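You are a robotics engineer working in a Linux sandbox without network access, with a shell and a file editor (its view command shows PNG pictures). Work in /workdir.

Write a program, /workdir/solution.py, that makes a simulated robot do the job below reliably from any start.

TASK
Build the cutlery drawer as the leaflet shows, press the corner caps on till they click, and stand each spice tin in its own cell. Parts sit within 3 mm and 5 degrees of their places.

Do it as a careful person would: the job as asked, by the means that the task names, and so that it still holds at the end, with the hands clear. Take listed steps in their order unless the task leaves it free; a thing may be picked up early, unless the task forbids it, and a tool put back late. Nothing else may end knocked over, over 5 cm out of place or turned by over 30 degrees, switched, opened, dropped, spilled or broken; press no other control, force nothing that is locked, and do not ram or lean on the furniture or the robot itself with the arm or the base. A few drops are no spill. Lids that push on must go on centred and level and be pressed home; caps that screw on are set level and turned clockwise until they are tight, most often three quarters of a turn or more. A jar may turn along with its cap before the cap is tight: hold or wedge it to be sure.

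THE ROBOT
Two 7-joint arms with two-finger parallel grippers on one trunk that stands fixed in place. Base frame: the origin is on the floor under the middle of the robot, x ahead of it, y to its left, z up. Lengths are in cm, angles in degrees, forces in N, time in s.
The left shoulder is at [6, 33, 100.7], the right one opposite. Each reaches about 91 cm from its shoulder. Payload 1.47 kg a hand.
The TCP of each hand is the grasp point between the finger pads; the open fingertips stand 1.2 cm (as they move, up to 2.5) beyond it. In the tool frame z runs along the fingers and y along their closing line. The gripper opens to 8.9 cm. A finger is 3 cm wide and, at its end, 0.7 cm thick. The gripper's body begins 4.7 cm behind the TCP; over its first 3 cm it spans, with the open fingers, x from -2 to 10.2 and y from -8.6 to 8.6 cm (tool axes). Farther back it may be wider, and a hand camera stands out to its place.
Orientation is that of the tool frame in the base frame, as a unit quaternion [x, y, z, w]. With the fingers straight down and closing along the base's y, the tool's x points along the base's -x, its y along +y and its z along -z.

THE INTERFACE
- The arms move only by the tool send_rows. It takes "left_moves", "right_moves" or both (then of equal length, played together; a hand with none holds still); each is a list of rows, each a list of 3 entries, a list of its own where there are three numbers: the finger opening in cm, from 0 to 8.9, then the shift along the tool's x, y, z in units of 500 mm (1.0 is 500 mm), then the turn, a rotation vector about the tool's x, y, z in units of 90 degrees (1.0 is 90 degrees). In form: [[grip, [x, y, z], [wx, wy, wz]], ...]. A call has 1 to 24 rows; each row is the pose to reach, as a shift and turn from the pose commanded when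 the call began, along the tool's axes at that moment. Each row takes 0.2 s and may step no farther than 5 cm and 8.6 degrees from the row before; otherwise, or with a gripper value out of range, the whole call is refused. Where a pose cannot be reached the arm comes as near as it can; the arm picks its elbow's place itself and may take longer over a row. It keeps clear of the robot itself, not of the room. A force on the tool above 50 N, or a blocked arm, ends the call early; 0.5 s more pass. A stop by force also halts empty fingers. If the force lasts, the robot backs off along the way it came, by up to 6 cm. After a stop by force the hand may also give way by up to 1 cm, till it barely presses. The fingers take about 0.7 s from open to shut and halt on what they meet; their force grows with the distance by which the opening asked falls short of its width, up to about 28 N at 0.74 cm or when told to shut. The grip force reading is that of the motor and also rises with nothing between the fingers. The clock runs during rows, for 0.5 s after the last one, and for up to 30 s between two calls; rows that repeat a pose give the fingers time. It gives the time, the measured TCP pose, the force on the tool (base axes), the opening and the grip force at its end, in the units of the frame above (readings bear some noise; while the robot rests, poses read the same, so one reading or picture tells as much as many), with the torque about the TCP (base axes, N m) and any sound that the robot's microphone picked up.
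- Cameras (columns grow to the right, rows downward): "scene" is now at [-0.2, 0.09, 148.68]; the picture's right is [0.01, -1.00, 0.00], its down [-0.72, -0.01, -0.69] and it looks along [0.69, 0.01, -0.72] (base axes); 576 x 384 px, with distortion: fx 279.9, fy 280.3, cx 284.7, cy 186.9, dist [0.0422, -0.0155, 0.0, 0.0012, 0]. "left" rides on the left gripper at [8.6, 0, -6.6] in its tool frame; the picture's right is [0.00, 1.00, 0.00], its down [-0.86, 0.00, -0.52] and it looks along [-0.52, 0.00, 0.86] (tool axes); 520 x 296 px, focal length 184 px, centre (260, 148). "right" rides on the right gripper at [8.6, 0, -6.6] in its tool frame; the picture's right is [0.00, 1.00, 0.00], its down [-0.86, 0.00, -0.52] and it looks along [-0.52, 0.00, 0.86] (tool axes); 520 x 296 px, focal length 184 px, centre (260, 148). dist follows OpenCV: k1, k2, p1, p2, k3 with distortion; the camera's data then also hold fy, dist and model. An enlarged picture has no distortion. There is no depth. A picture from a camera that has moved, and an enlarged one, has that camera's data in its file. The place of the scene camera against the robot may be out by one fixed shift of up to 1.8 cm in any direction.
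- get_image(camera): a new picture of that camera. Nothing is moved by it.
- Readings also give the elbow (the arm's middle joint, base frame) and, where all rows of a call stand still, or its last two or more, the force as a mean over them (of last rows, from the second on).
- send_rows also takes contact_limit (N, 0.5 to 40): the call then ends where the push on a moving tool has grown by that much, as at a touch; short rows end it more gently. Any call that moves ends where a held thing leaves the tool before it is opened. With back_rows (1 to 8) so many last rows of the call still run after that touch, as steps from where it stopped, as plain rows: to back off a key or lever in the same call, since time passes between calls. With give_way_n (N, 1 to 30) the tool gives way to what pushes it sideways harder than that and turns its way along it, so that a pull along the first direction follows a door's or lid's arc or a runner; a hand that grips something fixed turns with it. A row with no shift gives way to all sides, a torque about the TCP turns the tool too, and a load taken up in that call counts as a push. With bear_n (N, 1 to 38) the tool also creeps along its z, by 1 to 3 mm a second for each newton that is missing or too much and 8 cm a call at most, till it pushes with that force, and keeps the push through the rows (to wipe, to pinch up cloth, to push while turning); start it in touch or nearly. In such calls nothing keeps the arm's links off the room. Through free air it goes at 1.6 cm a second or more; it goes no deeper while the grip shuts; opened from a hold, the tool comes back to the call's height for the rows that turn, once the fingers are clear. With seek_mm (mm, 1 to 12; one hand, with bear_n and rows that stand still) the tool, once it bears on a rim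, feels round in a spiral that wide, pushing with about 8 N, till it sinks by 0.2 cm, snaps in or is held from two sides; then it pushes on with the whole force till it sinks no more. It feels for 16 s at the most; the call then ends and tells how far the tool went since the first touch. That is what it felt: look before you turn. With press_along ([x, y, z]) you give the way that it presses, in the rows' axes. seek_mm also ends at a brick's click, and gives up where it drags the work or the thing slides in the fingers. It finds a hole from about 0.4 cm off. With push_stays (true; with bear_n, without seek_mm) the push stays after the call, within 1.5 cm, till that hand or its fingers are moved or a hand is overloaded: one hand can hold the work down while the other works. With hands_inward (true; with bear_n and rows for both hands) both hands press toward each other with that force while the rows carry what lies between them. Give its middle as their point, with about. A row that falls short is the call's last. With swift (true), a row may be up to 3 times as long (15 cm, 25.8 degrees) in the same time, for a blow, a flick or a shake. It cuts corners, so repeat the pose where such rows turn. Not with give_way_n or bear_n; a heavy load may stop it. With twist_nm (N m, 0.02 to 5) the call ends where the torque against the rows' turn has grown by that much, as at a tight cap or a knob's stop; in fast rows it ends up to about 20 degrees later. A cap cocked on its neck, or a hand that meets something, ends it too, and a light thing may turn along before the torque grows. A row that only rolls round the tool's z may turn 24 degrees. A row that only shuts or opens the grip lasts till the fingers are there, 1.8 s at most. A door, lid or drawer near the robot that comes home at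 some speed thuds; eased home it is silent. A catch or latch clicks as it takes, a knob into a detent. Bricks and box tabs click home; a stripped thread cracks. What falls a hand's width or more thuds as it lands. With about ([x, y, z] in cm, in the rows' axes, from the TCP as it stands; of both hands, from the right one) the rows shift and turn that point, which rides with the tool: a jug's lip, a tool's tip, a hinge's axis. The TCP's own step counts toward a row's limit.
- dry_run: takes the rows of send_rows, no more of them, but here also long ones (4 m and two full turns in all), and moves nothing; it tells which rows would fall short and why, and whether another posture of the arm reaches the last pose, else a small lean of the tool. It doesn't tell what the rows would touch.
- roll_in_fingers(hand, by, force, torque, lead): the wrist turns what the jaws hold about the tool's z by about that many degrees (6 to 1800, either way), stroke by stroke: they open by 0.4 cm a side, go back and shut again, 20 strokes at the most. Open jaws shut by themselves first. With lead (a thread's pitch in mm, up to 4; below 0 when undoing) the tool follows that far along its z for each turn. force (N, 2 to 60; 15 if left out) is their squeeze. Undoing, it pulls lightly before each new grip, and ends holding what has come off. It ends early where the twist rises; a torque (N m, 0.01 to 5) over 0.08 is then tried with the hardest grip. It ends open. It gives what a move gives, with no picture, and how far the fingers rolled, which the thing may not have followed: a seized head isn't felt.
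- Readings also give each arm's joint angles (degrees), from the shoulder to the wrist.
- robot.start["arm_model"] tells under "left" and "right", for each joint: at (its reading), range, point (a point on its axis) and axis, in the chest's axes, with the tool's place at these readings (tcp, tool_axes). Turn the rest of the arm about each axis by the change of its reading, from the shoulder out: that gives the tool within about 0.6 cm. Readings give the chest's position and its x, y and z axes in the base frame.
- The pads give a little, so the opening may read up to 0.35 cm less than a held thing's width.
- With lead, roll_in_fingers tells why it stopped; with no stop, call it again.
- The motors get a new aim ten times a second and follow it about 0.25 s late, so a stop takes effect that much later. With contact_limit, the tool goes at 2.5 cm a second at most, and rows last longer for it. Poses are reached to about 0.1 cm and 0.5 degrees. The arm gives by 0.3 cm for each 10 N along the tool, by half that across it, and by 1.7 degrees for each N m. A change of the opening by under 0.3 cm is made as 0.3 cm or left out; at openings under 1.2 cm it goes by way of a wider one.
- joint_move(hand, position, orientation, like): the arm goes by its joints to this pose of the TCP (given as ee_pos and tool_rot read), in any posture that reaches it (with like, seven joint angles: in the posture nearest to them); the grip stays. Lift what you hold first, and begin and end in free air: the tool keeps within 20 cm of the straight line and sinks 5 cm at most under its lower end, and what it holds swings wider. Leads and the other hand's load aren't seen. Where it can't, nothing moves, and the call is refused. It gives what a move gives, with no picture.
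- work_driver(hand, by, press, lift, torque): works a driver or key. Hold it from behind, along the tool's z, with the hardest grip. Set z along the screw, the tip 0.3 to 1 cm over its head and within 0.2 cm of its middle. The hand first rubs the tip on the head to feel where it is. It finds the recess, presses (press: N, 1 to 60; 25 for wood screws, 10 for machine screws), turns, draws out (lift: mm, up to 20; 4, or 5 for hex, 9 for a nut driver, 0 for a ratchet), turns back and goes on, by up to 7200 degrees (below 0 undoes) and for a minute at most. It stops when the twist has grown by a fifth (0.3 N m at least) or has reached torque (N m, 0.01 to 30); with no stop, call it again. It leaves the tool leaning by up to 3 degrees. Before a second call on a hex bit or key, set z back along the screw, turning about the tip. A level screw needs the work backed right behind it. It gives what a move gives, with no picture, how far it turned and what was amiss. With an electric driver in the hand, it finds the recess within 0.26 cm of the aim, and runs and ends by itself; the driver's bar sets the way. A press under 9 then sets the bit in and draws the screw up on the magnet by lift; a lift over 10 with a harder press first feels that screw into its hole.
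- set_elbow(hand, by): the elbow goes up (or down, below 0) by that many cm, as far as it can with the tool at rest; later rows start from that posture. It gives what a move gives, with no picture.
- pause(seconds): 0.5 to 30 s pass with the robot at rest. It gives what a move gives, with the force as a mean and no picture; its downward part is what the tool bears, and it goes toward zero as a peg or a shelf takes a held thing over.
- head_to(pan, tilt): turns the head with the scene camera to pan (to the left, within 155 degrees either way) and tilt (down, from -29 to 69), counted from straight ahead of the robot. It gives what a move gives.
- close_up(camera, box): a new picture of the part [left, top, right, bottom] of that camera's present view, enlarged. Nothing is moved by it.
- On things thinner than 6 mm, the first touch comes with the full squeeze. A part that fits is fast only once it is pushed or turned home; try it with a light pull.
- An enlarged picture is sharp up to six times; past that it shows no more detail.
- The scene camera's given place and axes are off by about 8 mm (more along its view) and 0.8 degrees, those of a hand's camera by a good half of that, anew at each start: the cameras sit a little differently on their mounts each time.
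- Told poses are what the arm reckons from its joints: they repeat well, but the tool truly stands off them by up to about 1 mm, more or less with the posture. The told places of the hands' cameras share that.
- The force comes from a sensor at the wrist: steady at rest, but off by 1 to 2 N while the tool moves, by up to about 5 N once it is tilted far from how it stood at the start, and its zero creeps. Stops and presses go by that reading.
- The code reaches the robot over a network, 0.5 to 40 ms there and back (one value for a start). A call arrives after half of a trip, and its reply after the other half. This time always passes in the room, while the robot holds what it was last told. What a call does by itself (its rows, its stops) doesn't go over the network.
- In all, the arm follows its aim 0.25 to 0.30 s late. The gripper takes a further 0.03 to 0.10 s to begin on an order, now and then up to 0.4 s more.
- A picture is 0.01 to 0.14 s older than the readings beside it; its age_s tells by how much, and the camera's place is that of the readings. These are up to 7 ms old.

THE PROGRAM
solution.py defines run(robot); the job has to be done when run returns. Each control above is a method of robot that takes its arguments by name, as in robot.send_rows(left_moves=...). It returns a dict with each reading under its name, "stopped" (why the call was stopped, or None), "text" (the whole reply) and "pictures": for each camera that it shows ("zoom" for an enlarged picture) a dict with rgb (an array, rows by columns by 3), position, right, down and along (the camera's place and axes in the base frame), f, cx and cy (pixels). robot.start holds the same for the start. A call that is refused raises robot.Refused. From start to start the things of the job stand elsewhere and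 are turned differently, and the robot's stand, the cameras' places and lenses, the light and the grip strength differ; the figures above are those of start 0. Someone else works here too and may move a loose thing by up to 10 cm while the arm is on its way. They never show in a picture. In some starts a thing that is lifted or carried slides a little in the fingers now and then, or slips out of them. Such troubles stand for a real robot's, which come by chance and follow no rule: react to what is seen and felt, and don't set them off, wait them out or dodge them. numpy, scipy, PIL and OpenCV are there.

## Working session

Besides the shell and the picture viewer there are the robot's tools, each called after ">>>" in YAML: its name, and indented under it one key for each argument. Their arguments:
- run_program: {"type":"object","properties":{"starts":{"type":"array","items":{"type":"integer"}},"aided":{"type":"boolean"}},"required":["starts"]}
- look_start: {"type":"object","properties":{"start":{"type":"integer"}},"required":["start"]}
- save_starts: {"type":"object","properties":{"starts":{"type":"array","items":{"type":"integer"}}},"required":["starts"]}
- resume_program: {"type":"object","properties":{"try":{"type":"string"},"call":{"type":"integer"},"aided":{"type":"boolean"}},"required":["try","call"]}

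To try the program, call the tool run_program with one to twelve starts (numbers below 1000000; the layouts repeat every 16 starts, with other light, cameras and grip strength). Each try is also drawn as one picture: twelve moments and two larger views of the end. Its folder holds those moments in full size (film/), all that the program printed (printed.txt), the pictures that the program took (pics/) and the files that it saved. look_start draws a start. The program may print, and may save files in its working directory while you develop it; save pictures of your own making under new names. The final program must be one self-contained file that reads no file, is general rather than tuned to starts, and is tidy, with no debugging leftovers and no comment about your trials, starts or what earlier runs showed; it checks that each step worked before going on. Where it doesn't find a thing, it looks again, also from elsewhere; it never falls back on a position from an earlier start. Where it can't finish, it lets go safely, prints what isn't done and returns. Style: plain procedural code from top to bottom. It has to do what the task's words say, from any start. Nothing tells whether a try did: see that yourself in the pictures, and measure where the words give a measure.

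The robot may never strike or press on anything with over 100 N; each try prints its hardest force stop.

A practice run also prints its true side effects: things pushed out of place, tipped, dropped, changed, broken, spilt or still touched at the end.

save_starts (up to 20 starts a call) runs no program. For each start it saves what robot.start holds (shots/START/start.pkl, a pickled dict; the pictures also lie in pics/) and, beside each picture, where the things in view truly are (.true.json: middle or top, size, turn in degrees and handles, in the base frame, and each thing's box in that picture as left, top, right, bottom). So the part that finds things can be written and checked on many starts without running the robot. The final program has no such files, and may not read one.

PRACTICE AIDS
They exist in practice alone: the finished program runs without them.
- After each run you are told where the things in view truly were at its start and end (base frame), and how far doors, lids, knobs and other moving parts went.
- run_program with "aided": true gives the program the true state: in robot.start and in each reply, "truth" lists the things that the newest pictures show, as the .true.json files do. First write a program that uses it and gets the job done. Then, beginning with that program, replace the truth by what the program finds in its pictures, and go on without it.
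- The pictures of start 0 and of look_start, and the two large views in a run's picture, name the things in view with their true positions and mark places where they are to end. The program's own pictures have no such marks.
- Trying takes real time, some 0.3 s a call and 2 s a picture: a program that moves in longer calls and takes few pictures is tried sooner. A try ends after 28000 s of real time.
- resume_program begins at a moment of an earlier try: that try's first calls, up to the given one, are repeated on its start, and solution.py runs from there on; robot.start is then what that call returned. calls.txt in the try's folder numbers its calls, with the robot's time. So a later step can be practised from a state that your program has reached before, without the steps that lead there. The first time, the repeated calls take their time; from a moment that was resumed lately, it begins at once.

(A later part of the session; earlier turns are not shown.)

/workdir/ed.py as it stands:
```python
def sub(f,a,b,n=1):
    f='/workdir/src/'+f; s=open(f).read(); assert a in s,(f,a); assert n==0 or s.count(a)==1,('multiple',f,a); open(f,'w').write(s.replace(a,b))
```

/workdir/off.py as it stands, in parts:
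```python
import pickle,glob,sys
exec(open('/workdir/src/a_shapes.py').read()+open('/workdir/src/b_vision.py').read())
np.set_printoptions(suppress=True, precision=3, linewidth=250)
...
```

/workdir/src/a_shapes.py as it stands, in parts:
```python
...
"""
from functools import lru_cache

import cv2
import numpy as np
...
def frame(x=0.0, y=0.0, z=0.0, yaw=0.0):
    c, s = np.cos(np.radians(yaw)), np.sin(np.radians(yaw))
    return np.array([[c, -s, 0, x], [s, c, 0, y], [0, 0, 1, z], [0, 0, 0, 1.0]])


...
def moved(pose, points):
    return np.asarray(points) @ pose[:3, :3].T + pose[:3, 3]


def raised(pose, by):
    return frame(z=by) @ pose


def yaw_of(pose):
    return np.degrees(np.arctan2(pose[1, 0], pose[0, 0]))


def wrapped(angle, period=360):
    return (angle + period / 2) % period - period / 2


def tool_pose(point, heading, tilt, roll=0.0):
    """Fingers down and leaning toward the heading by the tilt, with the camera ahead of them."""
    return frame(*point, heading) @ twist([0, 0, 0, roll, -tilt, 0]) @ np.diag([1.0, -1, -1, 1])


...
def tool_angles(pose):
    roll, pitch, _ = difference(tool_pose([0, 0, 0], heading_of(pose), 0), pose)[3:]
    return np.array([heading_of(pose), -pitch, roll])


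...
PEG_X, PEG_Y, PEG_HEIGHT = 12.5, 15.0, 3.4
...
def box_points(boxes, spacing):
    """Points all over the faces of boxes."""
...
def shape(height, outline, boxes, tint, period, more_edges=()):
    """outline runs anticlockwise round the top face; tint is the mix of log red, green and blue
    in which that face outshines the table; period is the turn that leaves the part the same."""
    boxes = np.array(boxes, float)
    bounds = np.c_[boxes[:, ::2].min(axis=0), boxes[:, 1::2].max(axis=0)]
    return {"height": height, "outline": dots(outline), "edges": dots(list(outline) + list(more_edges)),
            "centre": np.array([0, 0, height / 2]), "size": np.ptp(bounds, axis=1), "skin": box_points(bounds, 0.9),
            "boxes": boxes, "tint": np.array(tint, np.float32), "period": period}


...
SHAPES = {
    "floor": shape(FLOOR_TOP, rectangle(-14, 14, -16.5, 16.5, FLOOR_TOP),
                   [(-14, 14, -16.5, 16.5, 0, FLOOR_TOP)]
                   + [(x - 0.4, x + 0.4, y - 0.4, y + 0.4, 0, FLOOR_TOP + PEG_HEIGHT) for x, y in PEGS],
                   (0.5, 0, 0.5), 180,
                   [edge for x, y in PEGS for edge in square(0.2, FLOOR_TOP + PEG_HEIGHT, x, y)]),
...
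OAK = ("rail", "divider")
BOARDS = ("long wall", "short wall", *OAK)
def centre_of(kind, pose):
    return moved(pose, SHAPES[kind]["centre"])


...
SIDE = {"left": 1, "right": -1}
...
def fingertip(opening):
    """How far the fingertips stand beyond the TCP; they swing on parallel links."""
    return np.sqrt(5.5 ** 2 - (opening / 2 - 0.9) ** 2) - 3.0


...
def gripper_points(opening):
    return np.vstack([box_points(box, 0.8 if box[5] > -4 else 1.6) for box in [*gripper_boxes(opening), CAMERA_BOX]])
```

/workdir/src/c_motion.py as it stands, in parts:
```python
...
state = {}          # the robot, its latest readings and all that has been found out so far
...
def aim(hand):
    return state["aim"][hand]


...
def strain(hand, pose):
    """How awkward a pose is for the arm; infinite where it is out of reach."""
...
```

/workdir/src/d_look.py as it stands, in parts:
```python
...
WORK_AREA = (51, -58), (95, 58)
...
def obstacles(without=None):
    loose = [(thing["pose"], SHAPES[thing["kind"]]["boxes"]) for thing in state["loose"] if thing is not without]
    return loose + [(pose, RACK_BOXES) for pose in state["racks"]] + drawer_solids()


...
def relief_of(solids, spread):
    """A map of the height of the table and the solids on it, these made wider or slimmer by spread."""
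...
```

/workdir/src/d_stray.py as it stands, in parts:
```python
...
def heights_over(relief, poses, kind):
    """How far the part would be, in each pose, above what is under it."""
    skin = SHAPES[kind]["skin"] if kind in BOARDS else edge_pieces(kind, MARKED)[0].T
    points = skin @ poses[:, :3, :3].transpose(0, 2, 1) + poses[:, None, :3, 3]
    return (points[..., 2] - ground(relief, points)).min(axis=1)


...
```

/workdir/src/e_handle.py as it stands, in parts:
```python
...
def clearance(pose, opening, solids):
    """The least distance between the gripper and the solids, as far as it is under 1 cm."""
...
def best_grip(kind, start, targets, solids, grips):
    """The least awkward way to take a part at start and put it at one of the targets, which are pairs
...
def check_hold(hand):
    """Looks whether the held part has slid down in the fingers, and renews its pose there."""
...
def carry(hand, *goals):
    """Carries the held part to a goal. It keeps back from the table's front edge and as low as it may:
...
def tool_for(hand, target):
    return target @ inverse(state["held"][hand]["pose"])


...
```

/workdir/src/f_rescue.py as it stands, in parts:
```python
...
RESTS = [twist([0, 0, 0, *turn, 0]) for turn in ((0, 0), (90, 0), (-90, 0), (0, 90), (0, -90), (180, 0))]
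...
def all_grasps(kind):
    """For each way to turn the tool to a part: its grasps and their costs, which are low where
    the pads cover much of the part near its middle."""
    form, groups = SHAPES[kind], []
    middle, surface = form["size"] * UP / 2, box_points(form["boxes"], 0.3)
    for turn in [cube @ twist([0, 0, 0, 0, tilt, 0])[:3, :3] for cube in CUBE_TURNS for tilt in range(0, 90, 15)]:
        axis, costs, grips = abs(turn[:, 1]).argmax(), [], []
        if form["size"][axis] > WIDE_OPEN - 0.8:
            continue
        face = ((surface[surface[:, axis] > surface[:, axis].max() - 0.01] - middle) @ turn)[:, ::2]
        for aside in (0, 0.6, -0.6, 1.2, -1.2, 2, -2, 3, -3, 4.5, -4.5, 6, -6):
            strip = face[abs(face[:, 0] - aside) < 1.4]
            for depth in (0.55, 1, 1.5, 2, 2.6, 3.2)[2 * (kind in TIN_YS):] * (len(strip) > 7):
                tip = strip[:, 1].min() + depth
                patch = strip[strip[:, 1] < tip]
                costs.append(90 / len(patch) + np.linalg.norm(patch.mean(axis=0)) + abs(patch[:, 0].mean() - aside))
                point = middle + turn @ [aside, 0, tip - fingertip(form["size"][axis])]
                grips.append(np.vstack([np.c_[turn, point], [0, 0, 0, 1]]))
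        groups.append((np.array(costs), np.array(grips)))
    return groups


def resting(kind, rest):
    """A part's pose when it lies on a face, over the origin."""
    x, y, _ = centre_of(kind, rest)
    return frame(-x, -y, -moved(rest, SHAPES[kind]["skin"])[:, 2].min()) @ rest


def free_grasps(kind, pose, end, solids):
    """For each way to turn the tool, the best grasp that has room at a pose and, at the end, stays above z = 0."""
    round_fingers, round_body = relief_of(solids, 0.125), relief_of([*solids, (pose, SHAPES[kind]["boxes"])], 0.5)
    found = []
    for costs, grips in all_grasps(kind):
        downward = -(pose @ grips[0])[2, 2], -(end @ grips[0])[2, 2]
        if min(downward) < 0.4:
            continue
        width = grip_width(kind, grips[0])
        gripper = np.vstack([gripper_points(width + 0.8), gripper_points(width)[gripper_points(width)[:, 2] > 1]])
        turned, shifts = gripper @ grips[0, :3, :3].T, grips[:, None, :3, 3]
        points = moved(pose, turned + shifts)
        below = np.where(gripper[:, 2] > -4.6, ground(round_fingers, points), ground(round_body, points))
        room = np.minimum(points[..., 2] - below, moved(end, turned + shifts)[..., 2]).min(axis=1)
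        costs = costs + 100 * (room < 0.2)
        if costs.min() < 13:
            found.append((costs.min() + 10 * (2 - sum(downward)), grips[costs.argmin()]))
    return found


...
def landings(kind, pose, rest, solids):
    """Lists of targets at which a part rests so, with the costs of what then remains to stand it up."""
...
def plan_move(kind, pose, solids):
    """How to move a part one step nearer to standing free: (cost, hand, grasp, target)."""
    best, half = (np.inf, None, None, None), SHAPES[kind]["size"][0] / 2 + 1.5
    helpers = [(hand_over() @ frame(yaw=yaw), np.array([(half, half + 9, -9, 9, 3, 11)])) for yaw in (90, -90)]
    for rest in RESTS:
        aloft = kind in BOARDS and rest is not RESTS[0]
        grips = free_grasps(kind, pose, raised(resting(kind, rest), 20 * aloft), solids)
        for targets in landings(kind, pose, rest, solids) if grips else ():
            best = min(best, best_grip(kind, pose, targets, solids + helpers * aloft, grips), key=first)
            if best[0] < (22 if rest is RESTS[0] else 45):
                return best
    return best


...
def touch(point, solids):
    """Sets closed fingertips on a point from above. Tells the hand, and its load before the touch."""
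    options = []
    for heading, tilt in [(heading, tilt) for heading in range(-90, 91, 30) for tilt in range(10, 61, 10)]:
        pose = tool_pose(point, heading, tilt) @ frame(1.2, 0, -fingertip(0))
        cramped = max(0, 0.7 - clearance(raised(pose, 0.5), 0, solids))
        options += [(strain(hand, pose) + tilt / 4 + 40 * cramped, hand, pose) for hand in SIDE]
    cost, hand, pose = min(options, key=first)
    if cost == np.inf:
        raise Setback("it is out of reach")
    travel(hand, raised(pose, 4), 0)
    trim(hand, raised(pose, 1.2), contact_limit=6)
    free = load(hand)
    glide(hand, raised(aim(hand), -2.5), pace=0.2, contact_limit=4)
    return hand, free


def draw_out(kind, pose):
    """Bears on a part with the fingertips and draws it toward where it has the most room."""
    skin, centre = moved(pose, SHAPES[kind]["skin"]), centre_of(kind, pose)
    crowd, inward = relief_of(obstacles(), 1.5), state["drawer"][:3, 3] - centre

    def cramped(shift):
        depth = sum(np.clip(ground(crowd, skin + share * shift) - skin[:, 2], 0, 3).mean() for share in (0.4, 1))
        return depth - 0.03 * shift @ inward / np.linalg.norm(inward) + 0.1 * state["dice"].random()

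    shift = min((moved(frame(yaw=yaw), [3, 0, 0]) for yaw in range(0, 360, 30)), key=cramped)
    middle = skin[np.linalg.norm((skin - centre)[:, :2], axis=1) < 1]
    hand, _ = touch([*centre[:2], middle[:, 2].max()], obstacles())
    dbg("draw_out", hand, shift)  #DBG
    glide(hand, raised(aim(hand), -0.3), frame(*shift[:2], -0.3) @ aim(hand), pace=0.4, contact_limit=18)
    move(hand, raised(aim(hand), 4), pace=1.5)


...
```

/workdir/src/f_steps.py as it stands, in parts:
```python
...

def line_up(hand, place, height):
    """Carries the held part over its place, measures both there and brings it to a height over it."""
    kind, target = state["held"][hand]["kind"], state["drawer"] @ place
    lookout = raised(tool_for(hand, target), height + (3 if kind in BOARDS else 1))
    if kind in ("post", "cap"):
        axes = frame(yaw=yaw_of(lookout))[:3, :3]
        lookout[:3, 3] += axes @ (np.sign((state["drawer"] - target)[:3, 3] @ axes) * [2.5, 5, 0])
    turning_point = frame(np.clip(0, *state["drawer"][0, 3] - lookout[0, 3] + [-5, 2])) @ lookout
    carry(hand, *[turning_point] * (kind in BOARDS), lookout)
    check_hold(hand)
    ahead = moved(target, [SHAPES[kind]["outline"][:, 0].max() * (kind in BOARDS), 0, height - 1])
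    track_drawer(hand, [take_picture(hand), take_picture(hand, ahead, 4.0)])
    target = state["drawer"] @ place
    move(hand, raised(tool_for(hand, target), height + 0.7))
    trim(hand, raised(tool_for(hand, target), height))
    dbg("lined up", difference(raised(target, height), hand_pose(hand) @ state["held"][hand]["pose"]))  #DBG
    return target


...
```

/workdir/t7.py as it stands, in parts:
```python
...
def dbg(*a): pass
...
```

```bash
cd /workdir && cat >> ed.py <<'E'
def cut(f,a,b,new):
    s=open('/workdir/src/'+f).read(); i=s.index(a); j=s.index(b,i) if b else len(s); open('/workdir/src/'+f,'w').write(s[:i]+new+s[j:])
E
python3 - <<'E'
from ed import sub,cut
F='f_rescue.py'
cut(F,'    best, half = (np.inf','            if best[0] < (22','''    best = np.inf, None, None, None
    body = gripper_points(0)[gripper_points(0)[:, 2] > -13]
    for rest in RESTS:
        aloft = kind in BOARDS and rest is not RESTS[0]
        grips = [(cost, grip) for cost, grip in free_grasps(kind, pose, raised(resting(kind, rest), 20 * aloft), solids)
                 if not aloft or abs(moved(grip, body)[:, 0]).max() < SHAPES[kind]["size"][0] / 2 + 1.5]
        for targets in landings(kind, pose, rest, solids) if grips else ():
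            best = min(best, best_grip(kind, pose, targets, solids, grips), key=first)
''')
sub(F,'for aside in (0, 0.6, -0.6, 1.2, -1.2, 2, -2, 3, -3, 4.5, -4.5, 6, -6):','for aside in [0, *np.outer([0.6, 1.2, 2, 3, 4.5, 6, 8, 10], [1, -1]).flat]:')
sub(F,'if costs.min() < 13:','if costs.min() < 14:')
sub(F,'''    for heading, tilt in [(heading, tilt) for heading in range(-90, 91, 30) for tilt in range(10, 61, 10)]:
        pose = tool_pose(point, heading, tilt) @ frame(1.2, 0, -fingertip(0))
        cramped = max(0, 0.7 - clearance(raised(pose, 0.5), 0, solids))
        options += [(strain(hand, pose) + tilt / 4 + 40 * cramped, hand, pose) for hand in SIDE]
''','''    for heading, tilt, roll in product(range(-90, 91, 30), range(10, 61, 10), (0, 20, -20)):
        pose = tool_pose(point, heading + yaw_of(state["drawer"]), tilt, roll) @ frame(1.2, 0, -fingertip(0))
        cost = (tilt + abs(roll)) / 4 + 60 * max(0, 0.5 - clearance(pose, 0, solids))
        options += [(cost + strain(hand, pose), hand, pose) for hand in SIDE]
''')
sub('a_shapes.py','from functools import lru_cache\n','from functools import lru_cache\nfrom itertools import product\n')
cut(F,'def draw_out','    dbg("draw_out"','''def draw_out(kind, pose):
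    """Bears on a part with the fingertips and draws it a little way, to where a grip has room."""
    skin, centre, solids = moved(pose, SHAPES[kind]["skin"]), centre_of(kind, pose), obstacles()
    slim = relief_of(solids, -0.25)

    def drawback(shift):
        way = np.array([frame(*shift * share) @ pose for share in np.linspace(0, 1, 7)])
        gaps = heights_over(slim, way, kind)
        if gaps.min() < min(gaps[0], 0) - 0.25 or shift[0] < min(0, WORK_AREA[0][0] + 4 - centre[0]):
            return 100 + np.linalg.norm(shift) - np.sign(shift[0])
        return min([25] + [cost for cost, _ in free_grasps(kind, way[-1], way[-1], solids)]) + np.linalg.norm(shift)

    shifts = [moved(frame(yaw=yaw + tool_angles(pose)[0] * 0 + yaw_of(pose)), [length, 0, 0]) for yaw in range(0, 360, 45) for length in (2.5, 5.5)]
    shift = min(shifts, key=lambda shift: drawback(shift) + 3 * state["dice"].random())
    hand, _ = touch(max(skin, key=lambda point: point[2] - 0.3 * np.linalg.norm((point - centre)[:2])), solids)
''')
sub(F,'''    shifts = [moved(frame(yaw=yaw + tool_angles(pose)[0] * 0 + yaw_of(pose)), [length, 0, 0]) for yaw in range(0, 360, 45) for length in (2.5, 5.5)]
''','''    along = pose[:3, abs(pose[2, :3]).argmin()] * (1 - UP)
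    shifts = [moved(frame(yaw=yaw), length * along) for yaw in range(0, 360, 45) for length in (2.5, 5.5)]
''')
sub('a_shapes.py','"skin": box_points(bounds, 0.9)','"skin": box_points(boxes, 0.9)')
F='f_steps.py'
sub(F,'''def line_up(''','''def board_route(hand, lookout):
    """The poses on a board's way. It crosses a side wall aslant, so that it cannot fall into the gap
    beside it, and is turned over the middle of the drawer."""
    drawer, side = state["drawer"], np.sign(aim(hand)[1, 3])
    yaw = np.copysign(30, wrapped(yaw_of(lookout) - yaw_of(drawer)) - 10)
    crossing = [tool_for(hand, drawer @ frame(0, side * (PEG_Y + beyond), 8, yaw)) for beyond in (6, -3)]
    middle = frame(np.clip(0, *drawer[0, 3] - lookout[0, 3] + [-5, 2])) @ lookout
    return crossing * (state["held"][hand]["kind"] in OAK) + [middle]


def line_up(''')
cut(F,'    turning_point =','    check_hold(hand)\n    ahead','''    carry(hand, *board_route(hand, lookout) if kind in BOARDS else [], lookout)
''')
E
sed -i '/if i==11:/,$d' t8.py; python3 t8.py; python3 t7.py 7 12 14 28
```

```text
11 short wall (64.84 -1.03 74.10 y8.6) 73.98197796811006 [([63.7, 7.5, 76.0], 7.0, 90, [75.6, 76.4])]
   2 [(11.2, 0.39), (11.2, 0.39), (3.1, 0.43), (11.2, 0.39), (3.1, 0.43), (11.2, 0.39)]
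  plan 32.97161160301835 left
13 short wall (64.85 -1.20 73.99 y8.2) 74.1042052281853 [([65.7, 18.3, 76.6], 9.0, 97, [75.6, 77.5])]
   1 [(13.8, 0.46), (8.5, 0.47), (3.2, 0.32), (8.5, 0.47), (3.2, 0.55), (8.5, 0.47)]
  plan 34.48893099067864 left
26 divider (64.85 -1.04 73.98 y8.6) 73.98219570497378 [([70.7, -21.3, 76.6], 7.0, 90, [76.2, 77.0])]
   2 [(16.6, 0.26), (16.6, 0.26), (18.9, 0.25), (23.6, 0.26)]
   4 [(20.3, 0.26), (20.3, 0.26), (18.9, 0.25), (20.0, 0.26)]
  plan inf None
25 divider (64.85 -1.04 73.98 y8.6) 73.98219570497378 [([69.3, -17.7, 76.9], 6.0, 19, [74.0, 79.9])]
  plan inf None
14 rail (64.85 -1.20 73.99 y8.2) 74.1042052281853 [([69.6, -19.4, 76.4], 8.0, 42, [73.9, 78.9])]
   0 [(20.6, 0.3)]
   4 [(20.6, 0.3)]
  plan inf None
7 post [83.63 34.01 75.5 ] [ 0.15  0.99 -0.04] yaw -89 m 1.21 share 0.25 [ 2.19  1.95 -0.31]  4s 
    -> inf None 3s
12 short wall [71.16 29.02 79.04] [0.   0.26 0.97] yaw 0 m 1.17 share 0.29 [1.17 1.16 1.13]  5s 
    -> 9.7 left 0.8 [0.   0.   7.48] [ 0. -0. 15.] [69.53 24.21 74.38] [0. 0. 1.] [ 0. -0.  0.] 0s
14 rail [ 66.35 -19.42  80.01] [-0.    0.82 -0.57] yaw 8 m 0.63 share 0.11 [0.41 0.41 0.36]  5s 
    -> inf None 1s
28 turmeric [72.54 -5.96 85.67] [0. 0. 1.] yaw 25 m 1.55 share 0.32 [1.55 1.55 1.55] snap 6s STANDS
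```

```bash
cd /workdir && ls && wc -l src/* && cat build.sh
```

```text
build.sh
cal.py
cal005.pkl
dv.py
ed.py
lg.sh
m1.png
m2.png
m3.png
mkplans.py
mont.py
o1.txt
o2.txt
off.py
old
pics
plans.pkl
r.py
res.py
runs
shots
solution.py
src
src_bak1
src_bak2
src_bak3
st.py
start0
t1.py
t2.py
t3.py
t4.py
t5.py
t6.py
t7.py
t8.py
tr.py
x.py
xdrop.py
  215 src/a_shapes.py
  141 src/b_vision.py
  178 src/c_motion.py
  249 src/d_look.py
  218 src/d_stray.py
  231 src/e_handle.py
  221 src/f_rescue.py
  321 src/f_steps.py
   17 src/g_run.py
   64 src/z_dbg.py
 1855 total
#!/bin/bash
# ./build.sh [final | extra.py]
if [ "$1" = final ]; then cat src/[a-g]_*.py | grep -v '#DBG' > solution.py
else cat src/[a-g]_*.py src/z_dbg.py $1 > solution.py; fi
python3 -c "import ast;ast.parse(open('solution.py').read())"; wc -l solution.py; date
```

```bash
cd /workdir && cat src/a_shapes.py src/b_vision.py
```

```text
"""Builds the cutlery drawer in the leaflet's order and stands the spice tins in its cells.

Lengths are in cm and angles in degrees. A pose is a 4 x 4 matrix. A part's own frame has its
origin in the middle of its underside; the drawer floor's x points to the back, its y to the left.
"""
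from functools import lru_cache
from itertools import product

import cv2
import numpy as np
from scipy.optimize import least_squares
from scipy.spatial.transform import Rotation


# ---------------------------------------------------------------- poses

def frame(x=0.0, y=0.0, z=0.0, yaw=0.0):
    c, s = np.cos(np.radians(yaw)), np.sin(np.radians(yaw))
    return np.array([[c, -s, 0, x], [s, c, 0, y], [0, 0, 1, z], [0, 0, 0, 1.0]])


def twist(six):
    """The pose made of a shift and a rotation vector."""
    pose = frame(*six[:3])
    pose[:3, :3] = Rotation.from_rotvec(six[3:], degrees=True).as_matrix()
    return pose


def inverse(pose):
    return np.linalg.inv(pose)


def difference(origin, pose):
    """Shift and rotation vector from one pose to another, in the axes of the first."""
    step = inverse(origin) @ pose
    return np.r_[step[:3, 3], Rotation.from_matrix(step[:3, :3]).as_rotvec(degrees=True)]


def is_near(pose, other, distance, angle):
    return np.all(abs(difference(pose, other)) < [distance] * 3 + [angle] * 3)


def first(pair):
    return pair[0]


def moved(pose, points):
    return np.asarray(points) @ pose[:3, :3].T + pose[:3, 3]


def raised(pose, by):
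    return frame(z=by) @ pose


def yaw_of(pose):
    return np.degrees(np.arctan2(pose[1, 0], pose[0, 0]))


def wrapped(angle, period=360):
    return (angle + period / 2) % period - period / 2


def tool_pose(point, heading, tilt, roll=0.0):
    """Fingers down and leaning toward the heading by the tilt, with the camera ahead of them."""
    return frame(*point, heading) @ twist([0, 0, 0, roll, -tilt, 0]) @ np.diag([1.0, -1, -1, 1])


def heading_of(pose):
    return np.degrees(np.arctan2(pose[1, 0] + pose[0, 1], pose[0, 0] - pose[1, 1]))


def tool_angles(pose):
    roll, pitch, _ = difference(tool_pose([0, 0, 0], heading_of(pose), 0), pose)[3:]
    return np.array([heading_of(pose), -pitch, roll])


# ---------------------------------------------------------------- the kit

FLOOR_TOP = 1.6
WALL_HEIGHT = 6.0
PEG_X, PEG_Y, PEG_HEIGHT = 12.5, 15.0, 3.4
POST, GROOVE, POST_HEIGHT, STUD_TOP = 1.285, 0.68, 6.2, 6.92
RAIL_X = 6.8
DIVIDER_YS = (7.5, 0.0, -7.5)
SLOT = 0.47
EAR = 0.87
CORNERS = {"back right": (1, -1, 180), "front right": (-1, -1, 90),
           "front left": (-1, 1, 0), "back left": (1, 1, -90)}
TIN_YS = {"paprika": 11.25, "turmeric": 3.75, "basil": -3.75, "pepper": -11.25}


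def ring(corners, z):
    points = [(x, y, z) for x, y in corners]
    return list(zip(points, points[1:] + points[:1]))


def rectangle(x0, x1, y0, y1, z):
    return ring([(x0, y0), (x1, y0), (x1, y1), (x0, y1)], z)


def square(half, z, x=0.0, y=0.0):
    return rectangle(x - half, x + half, y - half, y + half, z)


def circle(radius, z, step=10):
    angles = np.radians(np.arange(0, 360, step))
    return ring(radius * np.c_[np.cos(angles), np.sin(angles)], z)


def dots(segments):
    """Points along edges, with their directions; short edges get theirs closer together."""
    rows = []
    for a, b in np.array(segments, float):
        length = np.linalg.norm(b - a)
        count = int(np.clip(length / 0.15, 2, 7 + length / 1.2))
        rows += [np.r_[a + (b - a) * (k + 1) / (count + 1), (b - a) / length] for k in range(count)]
    return np.array(rows)


def box_points(boxes, spacing):
    """Points all over the faces of boxes."""
    points = []
    for box in np.reshape(boxes, (-1, 3, 2)):
        grid = np.stack(np.meshgrid(*[np.linspace(a, b, int((b - a) / spacing) + 2) for a, b in box]), axis=-1)
        points.append(grid[np.any((grid == box[:, 0]) | (grid == box[:, 1]), axis=-1)])
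    return np.vstack(points)


def shape(height, outline, boxes, tint, period, more_edges=()):
    """outline runs anticlockwise round the top face; tint is the mix of log red, green and blue
    in which that face outshines the table; period is the turn that leaves the part the same."""
    boxes = np.array(boxes, float)
    bounds = np.c_[boxes[:, ::2].min(axis=0), boxes[:, 1::2].max(axis=0)]
    return {"height": height, "outline": dots(outline), "edges": dots(list(outline) + list(more_edges)),
            "centre": np.array([0, 0, height / 2]), "size": np.ptp(bounds, axis=1), "skin": box_points(boxes, 0.9),
            "boxes": boxes, "tint": np.array(tint, np.float32), "period": period}


def board(length, notches, tint, period):
    cuts = [-length / 2] + [x + side for x in sorted(notches) for side in (-0.52, 0.52)] + [length / 2]
    spans = list(zip(cuts[::2], cuts[1::2]))
    outline = [edge for a, b in spans for edge in rectangle(a, b, -0.4, 0.4, WALL_HEIGHT)]
    ends = [outline[3], outline[-3]]
    return shape(WALL_HEIGHT, outline, [(-length / 2, length / 2, -0.4, 0.4, 0, WALL_HEIGHT)], tint, period, ends * 3)


def tin(tint):
    return shape(8.0, circle(2.2, 8.0), [(-2.2, 2.2, -0.9, 0.9, 0, 8), (-0.9, 0.9, -2.2, 2.2, 0, 8),
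                                         (-1.7, 1.7, -1.7, 1.7, 0, 8)], tint, 10)


PEGS = [(sx * PEG_X, sy * PEG_Y) for sx, sy, _ in CORNERS.values()]
POST_SECTION = [(-POST, -POST), (-SLOT, -POST), (-SLOT, -GROOVE), (SLOT, -GROOVE), (SLOT, -POST), (POST, -POST),
                (POST, -SLOT), (GROOVE, -SLOT), (GROOVE, SLOT), (POST, SLOT), (POST, POST), (-POST, POST)]
SHAPES = {
    "floor": shape(FLOOR_TOP, rectangle(-14, 14, -16.5, 16.5, FLOOR_TOP),
                   [(-14, 14, -16.5, 16.5, 0, FLOOR_TOP)]
                   + [(x - 0.4, x + 0.4, y - 0.4, y + 0.4, 0, FLOOR_TOP + PEG_HEIGHT) for x, y in PEGS],
                   (0.5, 0, 0.5), 180,
                   [edge for x, y in PEGS for edge in square(0.2, FLOOR_TOP + PEG_HEIGHT, x, y)]),
    "post": shape(POST_HEIGHT, ring(POST_SECTION, POST_HEIGHT),
                  [(*plan, 0, POST_HEIGHT) for plan in ((-POST, GROOVE, -GROOVE, POST), (GROOVE, POST, SLOT, POST),
                                                        (-POST, -SLOT, -POST, -GROOVE), (SLOT, POST, -POST, -SLOT))]
                  + [(-0.58, 0.58, -0.58, 0.58, 0, STUD_TOP - 0.3), (-0.45, 0.45, -0.45, 0.45, 0, STUD_TOP)],
                  (1, -1, 1), 360, square(0.45, STUD_TOP) + ring(POST_SECTION, 0)
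                  + [((x, y, 0), (x, y, POST_HEIGHT)) for x, y in POST_SECTION if POST in (abs(x), abs(y))]),
    "cap": shape(1.5, square(1.35, 1.5), [(-1.35, 1.35, -1.35, 1.35, 0, 1.5)], (1, -2.1, 1), 90,
                 square(1.35, 0)),
    "long wall": board(28.4, DIVIDER_YS, (1, -1, 1), 180),
    "short wall": board(23.4, [RAIL_X], (1, -1, 1), 360),
    "rail": board(30.6, DIVIDER_YS, (1.8, -0.8, 0), 180),
    "divider": board(25.6, [], (1.8, -0.8, 0), 360),
    "paprika": tin((1, -1, 0)),
    "turmeric": tin((0.5, 0.5, -1)),
    "basil": tin((-1.2, 1.4, -0.4)),
    "pepper": tin((1, -2.1, 1)),
}
OAK = ("rail", "divider")
BOARDS = ("long wall", "short wall", *OAK)


def centre_of(kind, pose):
    return moved(pose, SHAPES[kind]["centre"])


# ---------------------------------------------------------------- the hand

SIDE = {"left": 1, "right": -1}
OTHER = {"left": "right", "right": "left"}
WIDE_OPEN = 8.9
CAMERA_MOUNT = twist([8.645, 0, -6.62, 0, -31.13, 0]) @ frame(yaw=90)
CAMERA_BOX = (2, 10.3, -3, 3, -9.5, -4.7)


def fingertip(opening):
    """How far the fingertips stand beyond the TCP; they swing on parallel links."""
    return np.sqrt(5.5 ** 2 - (opening / 2 - 0.9) ** 2) - 3.0


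def gripper_boxes(opening):
    tip = fingertip(opening)
    boxes = [(-2.2, 2.2, -5, 5, -6.5, -4.7), (-3, 3, -5, 5, -12, -6.5), (-3.9, 3.9, -5, 5, -22, -12),
             (-5.9, -3, -2.8, 2.8, -12.5, -8.2), (-12, 0, -7, 7, -25, -23.5)]
    for half, inner, outer, top, bottom in ((1.55, 0, 0.7, 1, 0), (1.55, 0, 1.25, 3.9, 1),
                                            (1.5, 0.2, 1.8, 4.7, 3.2), (1.3, 0, 2.4, 7, 4.0),
                                            (1.3, 0, 3.0, 7, 4.6), (1.0, 0, 4.3, 8, 5.2)):
        for side in (1, -1):
            ys = sorted(side * (opening / 2 + y) for y in (inner, outer))
            boxes.append((-half, half, *ys, tip - top, tip - bottom))
    return np.array(boxes)


@lru_cache
def gripper_points(opening):
    return np.vstack([box_points(box, 0.8 if box[5] > -4 else 1.6) for box in [*gripper_boxes(opening), CAMERA_BOX]])


# ---------------------------------------------------------------- pictures
# A picture holds rgb, f, centre (in array coordinates), camera (its pose) and fingers (the pose
# and boxes of the gripper that took it). A solid is such a pair of a pose and boxes.

ROUNDING = 0.1      # how far a seen edge may lie from the model's sharp one


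def project(picture, points):
    local = moved(inverse(picture["camera"]), points)
    return local[..., :2] / np.maximum(local[..., 2:], 0.5) * picture["f"] + picture["centre"]


def in_sight(picture, points, solids):
    """Which points lie inside the picture and behind none of the solids."""
    size = np.array(picture["rgb"].shape[1::-1])
    pixels = project(picture, points)
    seen = np.all((pixels > 3) & (pixels < size - 4), axis=1)
    hand_pose, hand_boxes = picture["fingers"]
    for pose, boxes, margin in [(hand_pose, hand_boxes, 0.08)] + [(p, b, -0.03) for p, b in solids]:
        eye = moved(inverse(pose), picture["camera"][:3, 3])
        rays = moved(inverse(pose), points) - eye + 1e-9
        for box in boxes:
            a, b = (box[::2] - margin - eye) / rays, (box[1::2] + margin - eye) / rays
            enter, leave = np.minimum(a, b).max(axis=1), np.maximum(a, b).min(axis=1)
            seen &= (enter > leave) | (enter > 1) | (leave < 0)
    return seen


def colours_at(picture, pixels):
    pixels = pixels.astype(np.float32)
    return cv2.remap(picture["rgb"], pixels[..., 0], pixels[..., 1], cv2.INTER_CUBIC,
                     borderMode=cv2.BORDER_REPLICATE)


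def trace_edges(picture, pose, edges, reach, solids, tint=None):
    """Looks across each visible edge point, up to reach pixels, for the edge in the picture."""
    edges = edges[in_sight(picture, moved(pose, edges[:, :3]), solids)]
    pixels = project(picture, moved(pose, edges[:, :3]))
    along = project(picture, moved(pose, edges[:, :3] + 0.01 * edges[:, 3:])) - pixels
    along /= np.linalg.norm(along, axis=1, keepdims=True) + 1e-12
    across = np.c_[-along[:, 1], along[:, 0]]
    if not len(edges):
        return edges, pixels, across, np.zeros(0, bool)
    steps = np.arange(-reach - 1.5, reach + 1.6, 0.5)
    lines = pixels[:, None] + steps[:, None] * across[:, None]
    profile = sum(colours_at(picture, lines + k * along[:, None]) for k in (-1.5, -0.5, 0.5, 1.5)) / 4
    slope, steps = profile[:, :-4] - profile[:, 4:], steps[2:-2]
    strength = np.linalg.norm(slope, axis=2) if tint is None else np.maximum(slope @ tint, 0)
    before, middle, after = strength[:, :-2], strength[:, 1:-1], strength[:, 2:]
    merit = np.sqrt(middle) * ((middle >= before) & (middle > after)) / (1 + (steps[1:-1] / reach) ** 2 / 2)
    best = np.arange(len(edges)), merit.argmax(axis=1)
    bend = np.minimum(before[best] - 2 * middle[best] + after[best], -1e-6)
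    offset = steps[1:-1][best[1]] + np.clip((before[best] - after[best]) / bend / 4, -0.5, 0.5)
    clear = (merit[best] > 0) & (middle[best] > 5 + 0.03 * profile.mean(axis=(1, 2)))
    return edges, pixels + offset[:, None] * across, across, clear


def edge_errors(picture, pose, trace):
    edges, pixels, across, found = trace
    return np.sum((project(picture, moved(pose, edges[:, :3])) - pixels) * across, axis=1)[found]


def scale_of(picture, pose, edges):
    """Pixels per cm at a model."""
    return picture["f"] / max(np.median(moved(inverse(picture["camera"]) @ pose, edges[:, :3])[:, 2]), 5)


def telling_edges(kind, pose, picture):
    """A part's edges; of caps and lids, which are rounded, only those of the silhouette."""
    edges = SHAPES[kind]["edges"]
    if kind != "cap" and kind not in TIN_YS:
        return edges
    sight = moved(inverse(pose), picture["camera"][:3, 3]) - edges[:, :3]
    side_shows = sight[:, 0] * edges[:, 4] > sight[:, 1] * edges[:, 3]
    return edges[side_shows != np.isclose(edges[:, 2], SHAPES[kind]["height"])]


def fit(pictures, edges, boxes, guess, slack, reach, solids=()):
    """Moves a model till its edges lie on those of the pictures. slack tells how far it is likely
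    to be off along and about its own axes. Gives the pose and the share of edge points that agree."""
    six, slack = np.zeros(6), np.array(slack, float)
    if not len(edges):
        return guess, 0.0
    for width in (reach, reach / 2, reach / 4, 0, 0):
        pose = guess @ twist(six * slack)
        reaches = [max(2.5, max(width, ROUNDING) * scale_of(p, pose, edges)) for p in pictures]
        traces = [trace_edges(p, pose, edges, r, [(pose, boxes), *solids]) for p, r in zip(pictures, reaches)]
        noise = np.concatenate([np.full(t[3].sum(), r / 4) for t, r in zip(traces, reaches)])
        if len(noise) < 6:
            return guess, 0.0
        for _ in range(5):
            poses = [guess @ twist((six + nudge) * slack) for nudge in np.vstack([np.zeros(6), np.eye(6) / 100])]
            errors = np.array([np.concatenate([edge_errors(p, pose, t) for p, t in zip(pictures, traces)])
                               for pose in poses])
            slopes = (errors[1:] - errors[0]) * 100
            weighted = slopes / (noise ** 2 + errors[0] ** 2) / 4
            six -= np.linalg.solve(weighted @ slopes.T + np.eye(6), weighted @ errors[0] + six)
    return guess @ twist(six * slack), np.sum(abs(errors[0]) < 2.4 * noise) / sum(len(t[3]) for t in traces)


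def search(picture, kind, foot, yaws, around, radius, count, cell=0.1, tint=None):
    """Slides the outline of a standing part's top over the picture, as seen from straight above.
    Gives the best places as (score, pose)."""
    form = SHAPES[kind]
    points, directions = form["outline"][:, :3], form["outline"][:, 3:]
    lengthwise = abs(directions[:, 0]) > abs(directions[:, 1])
    directions = directions / np.where(lengthwise, 2 * lengthwise.sum(), 2 * (~lengthwise).sum())[:, None]
    rim = int(np.linalg.norm(points[:, :2], axis=1).max() / cell) + 2
    half = int(radius / cell)
    axis = np.arange(-half - rim, half + rim + 1) * cell
    plane = np.dstack([*np.meshgrid(around[0] + axis, around[1] + axis),
                       np.full((len(axis),) * 2, foot + form["height"])])
    grain = cell * picture["f"] / (picture["camera"][2, 3] - plane[0, 0, 2])
    tinted = 100 * np.log(picture["rgb"] + 20) @ (form["tint"] if tint is None else tint)
    smooth = dict(picture, rgb=cv2.GaussianBlur(tinted, (0, 0), max(0.5, 0.8 * grain)))
    flat = colours_at(smooth, project(picture, plane))
    coarse = plane[2::4, 2::4]
    seen = in_sight(picture, coarse.reshape(-1, 3), []).reshape(coarse.shape[:2])
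    slope = np.dstack(np.gradient(flat)[::-1])
    slope *= (cv2.resize(seen.astype(np.float32), flat.shape) / (np.linalg.norm(slope, axis=2) + 4))[..., None]
    slope_x, slope_y = cv2.split(cv2.GaussianBlur(slope, (0, 0), 0.6))
    best, best_yaw = np.full((2 * half + 1,) * 2, -1.0), np.zeros((2 * half + 1,) * 2)
    for yaw in yaws:
        score = np.zeros(best.shape, np.float32)
        turn = frame(yaw=yaw)
        for (u, v), (dx, dy, _) in zip(np.rint(moved(turn, points)[:, :2] / cell).astype(int) + rim,
                                       moved(turn, directions).tolist()):
            window = np.s_[v:v + len(score), u:u + len(score)]
            score += dx * slope_y[window] - dy * slope_x[window]
        best_yaw[score > best] = yaw
        best = np.maximum(best, score)
    places = []
    for _ in range(count):
        v, u = np.unravel_index(best.argmax(), best.shape)
        if 4 < min(u, v) and max(u, v) < 2 * half - 4:
            places.append((best[v, u], frame(*plane[v + rim, u + rim, :2], foot, best_yaw[v, u])))
        extent = np.maximum(points[:, :2].max(axis=0) * 1.4, 2) / cell
        cv2.ellipse(best, ((int(u), int(v)), tuple(2 * extent), best_yaw[v, u]), -1, -1)
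    return places
```

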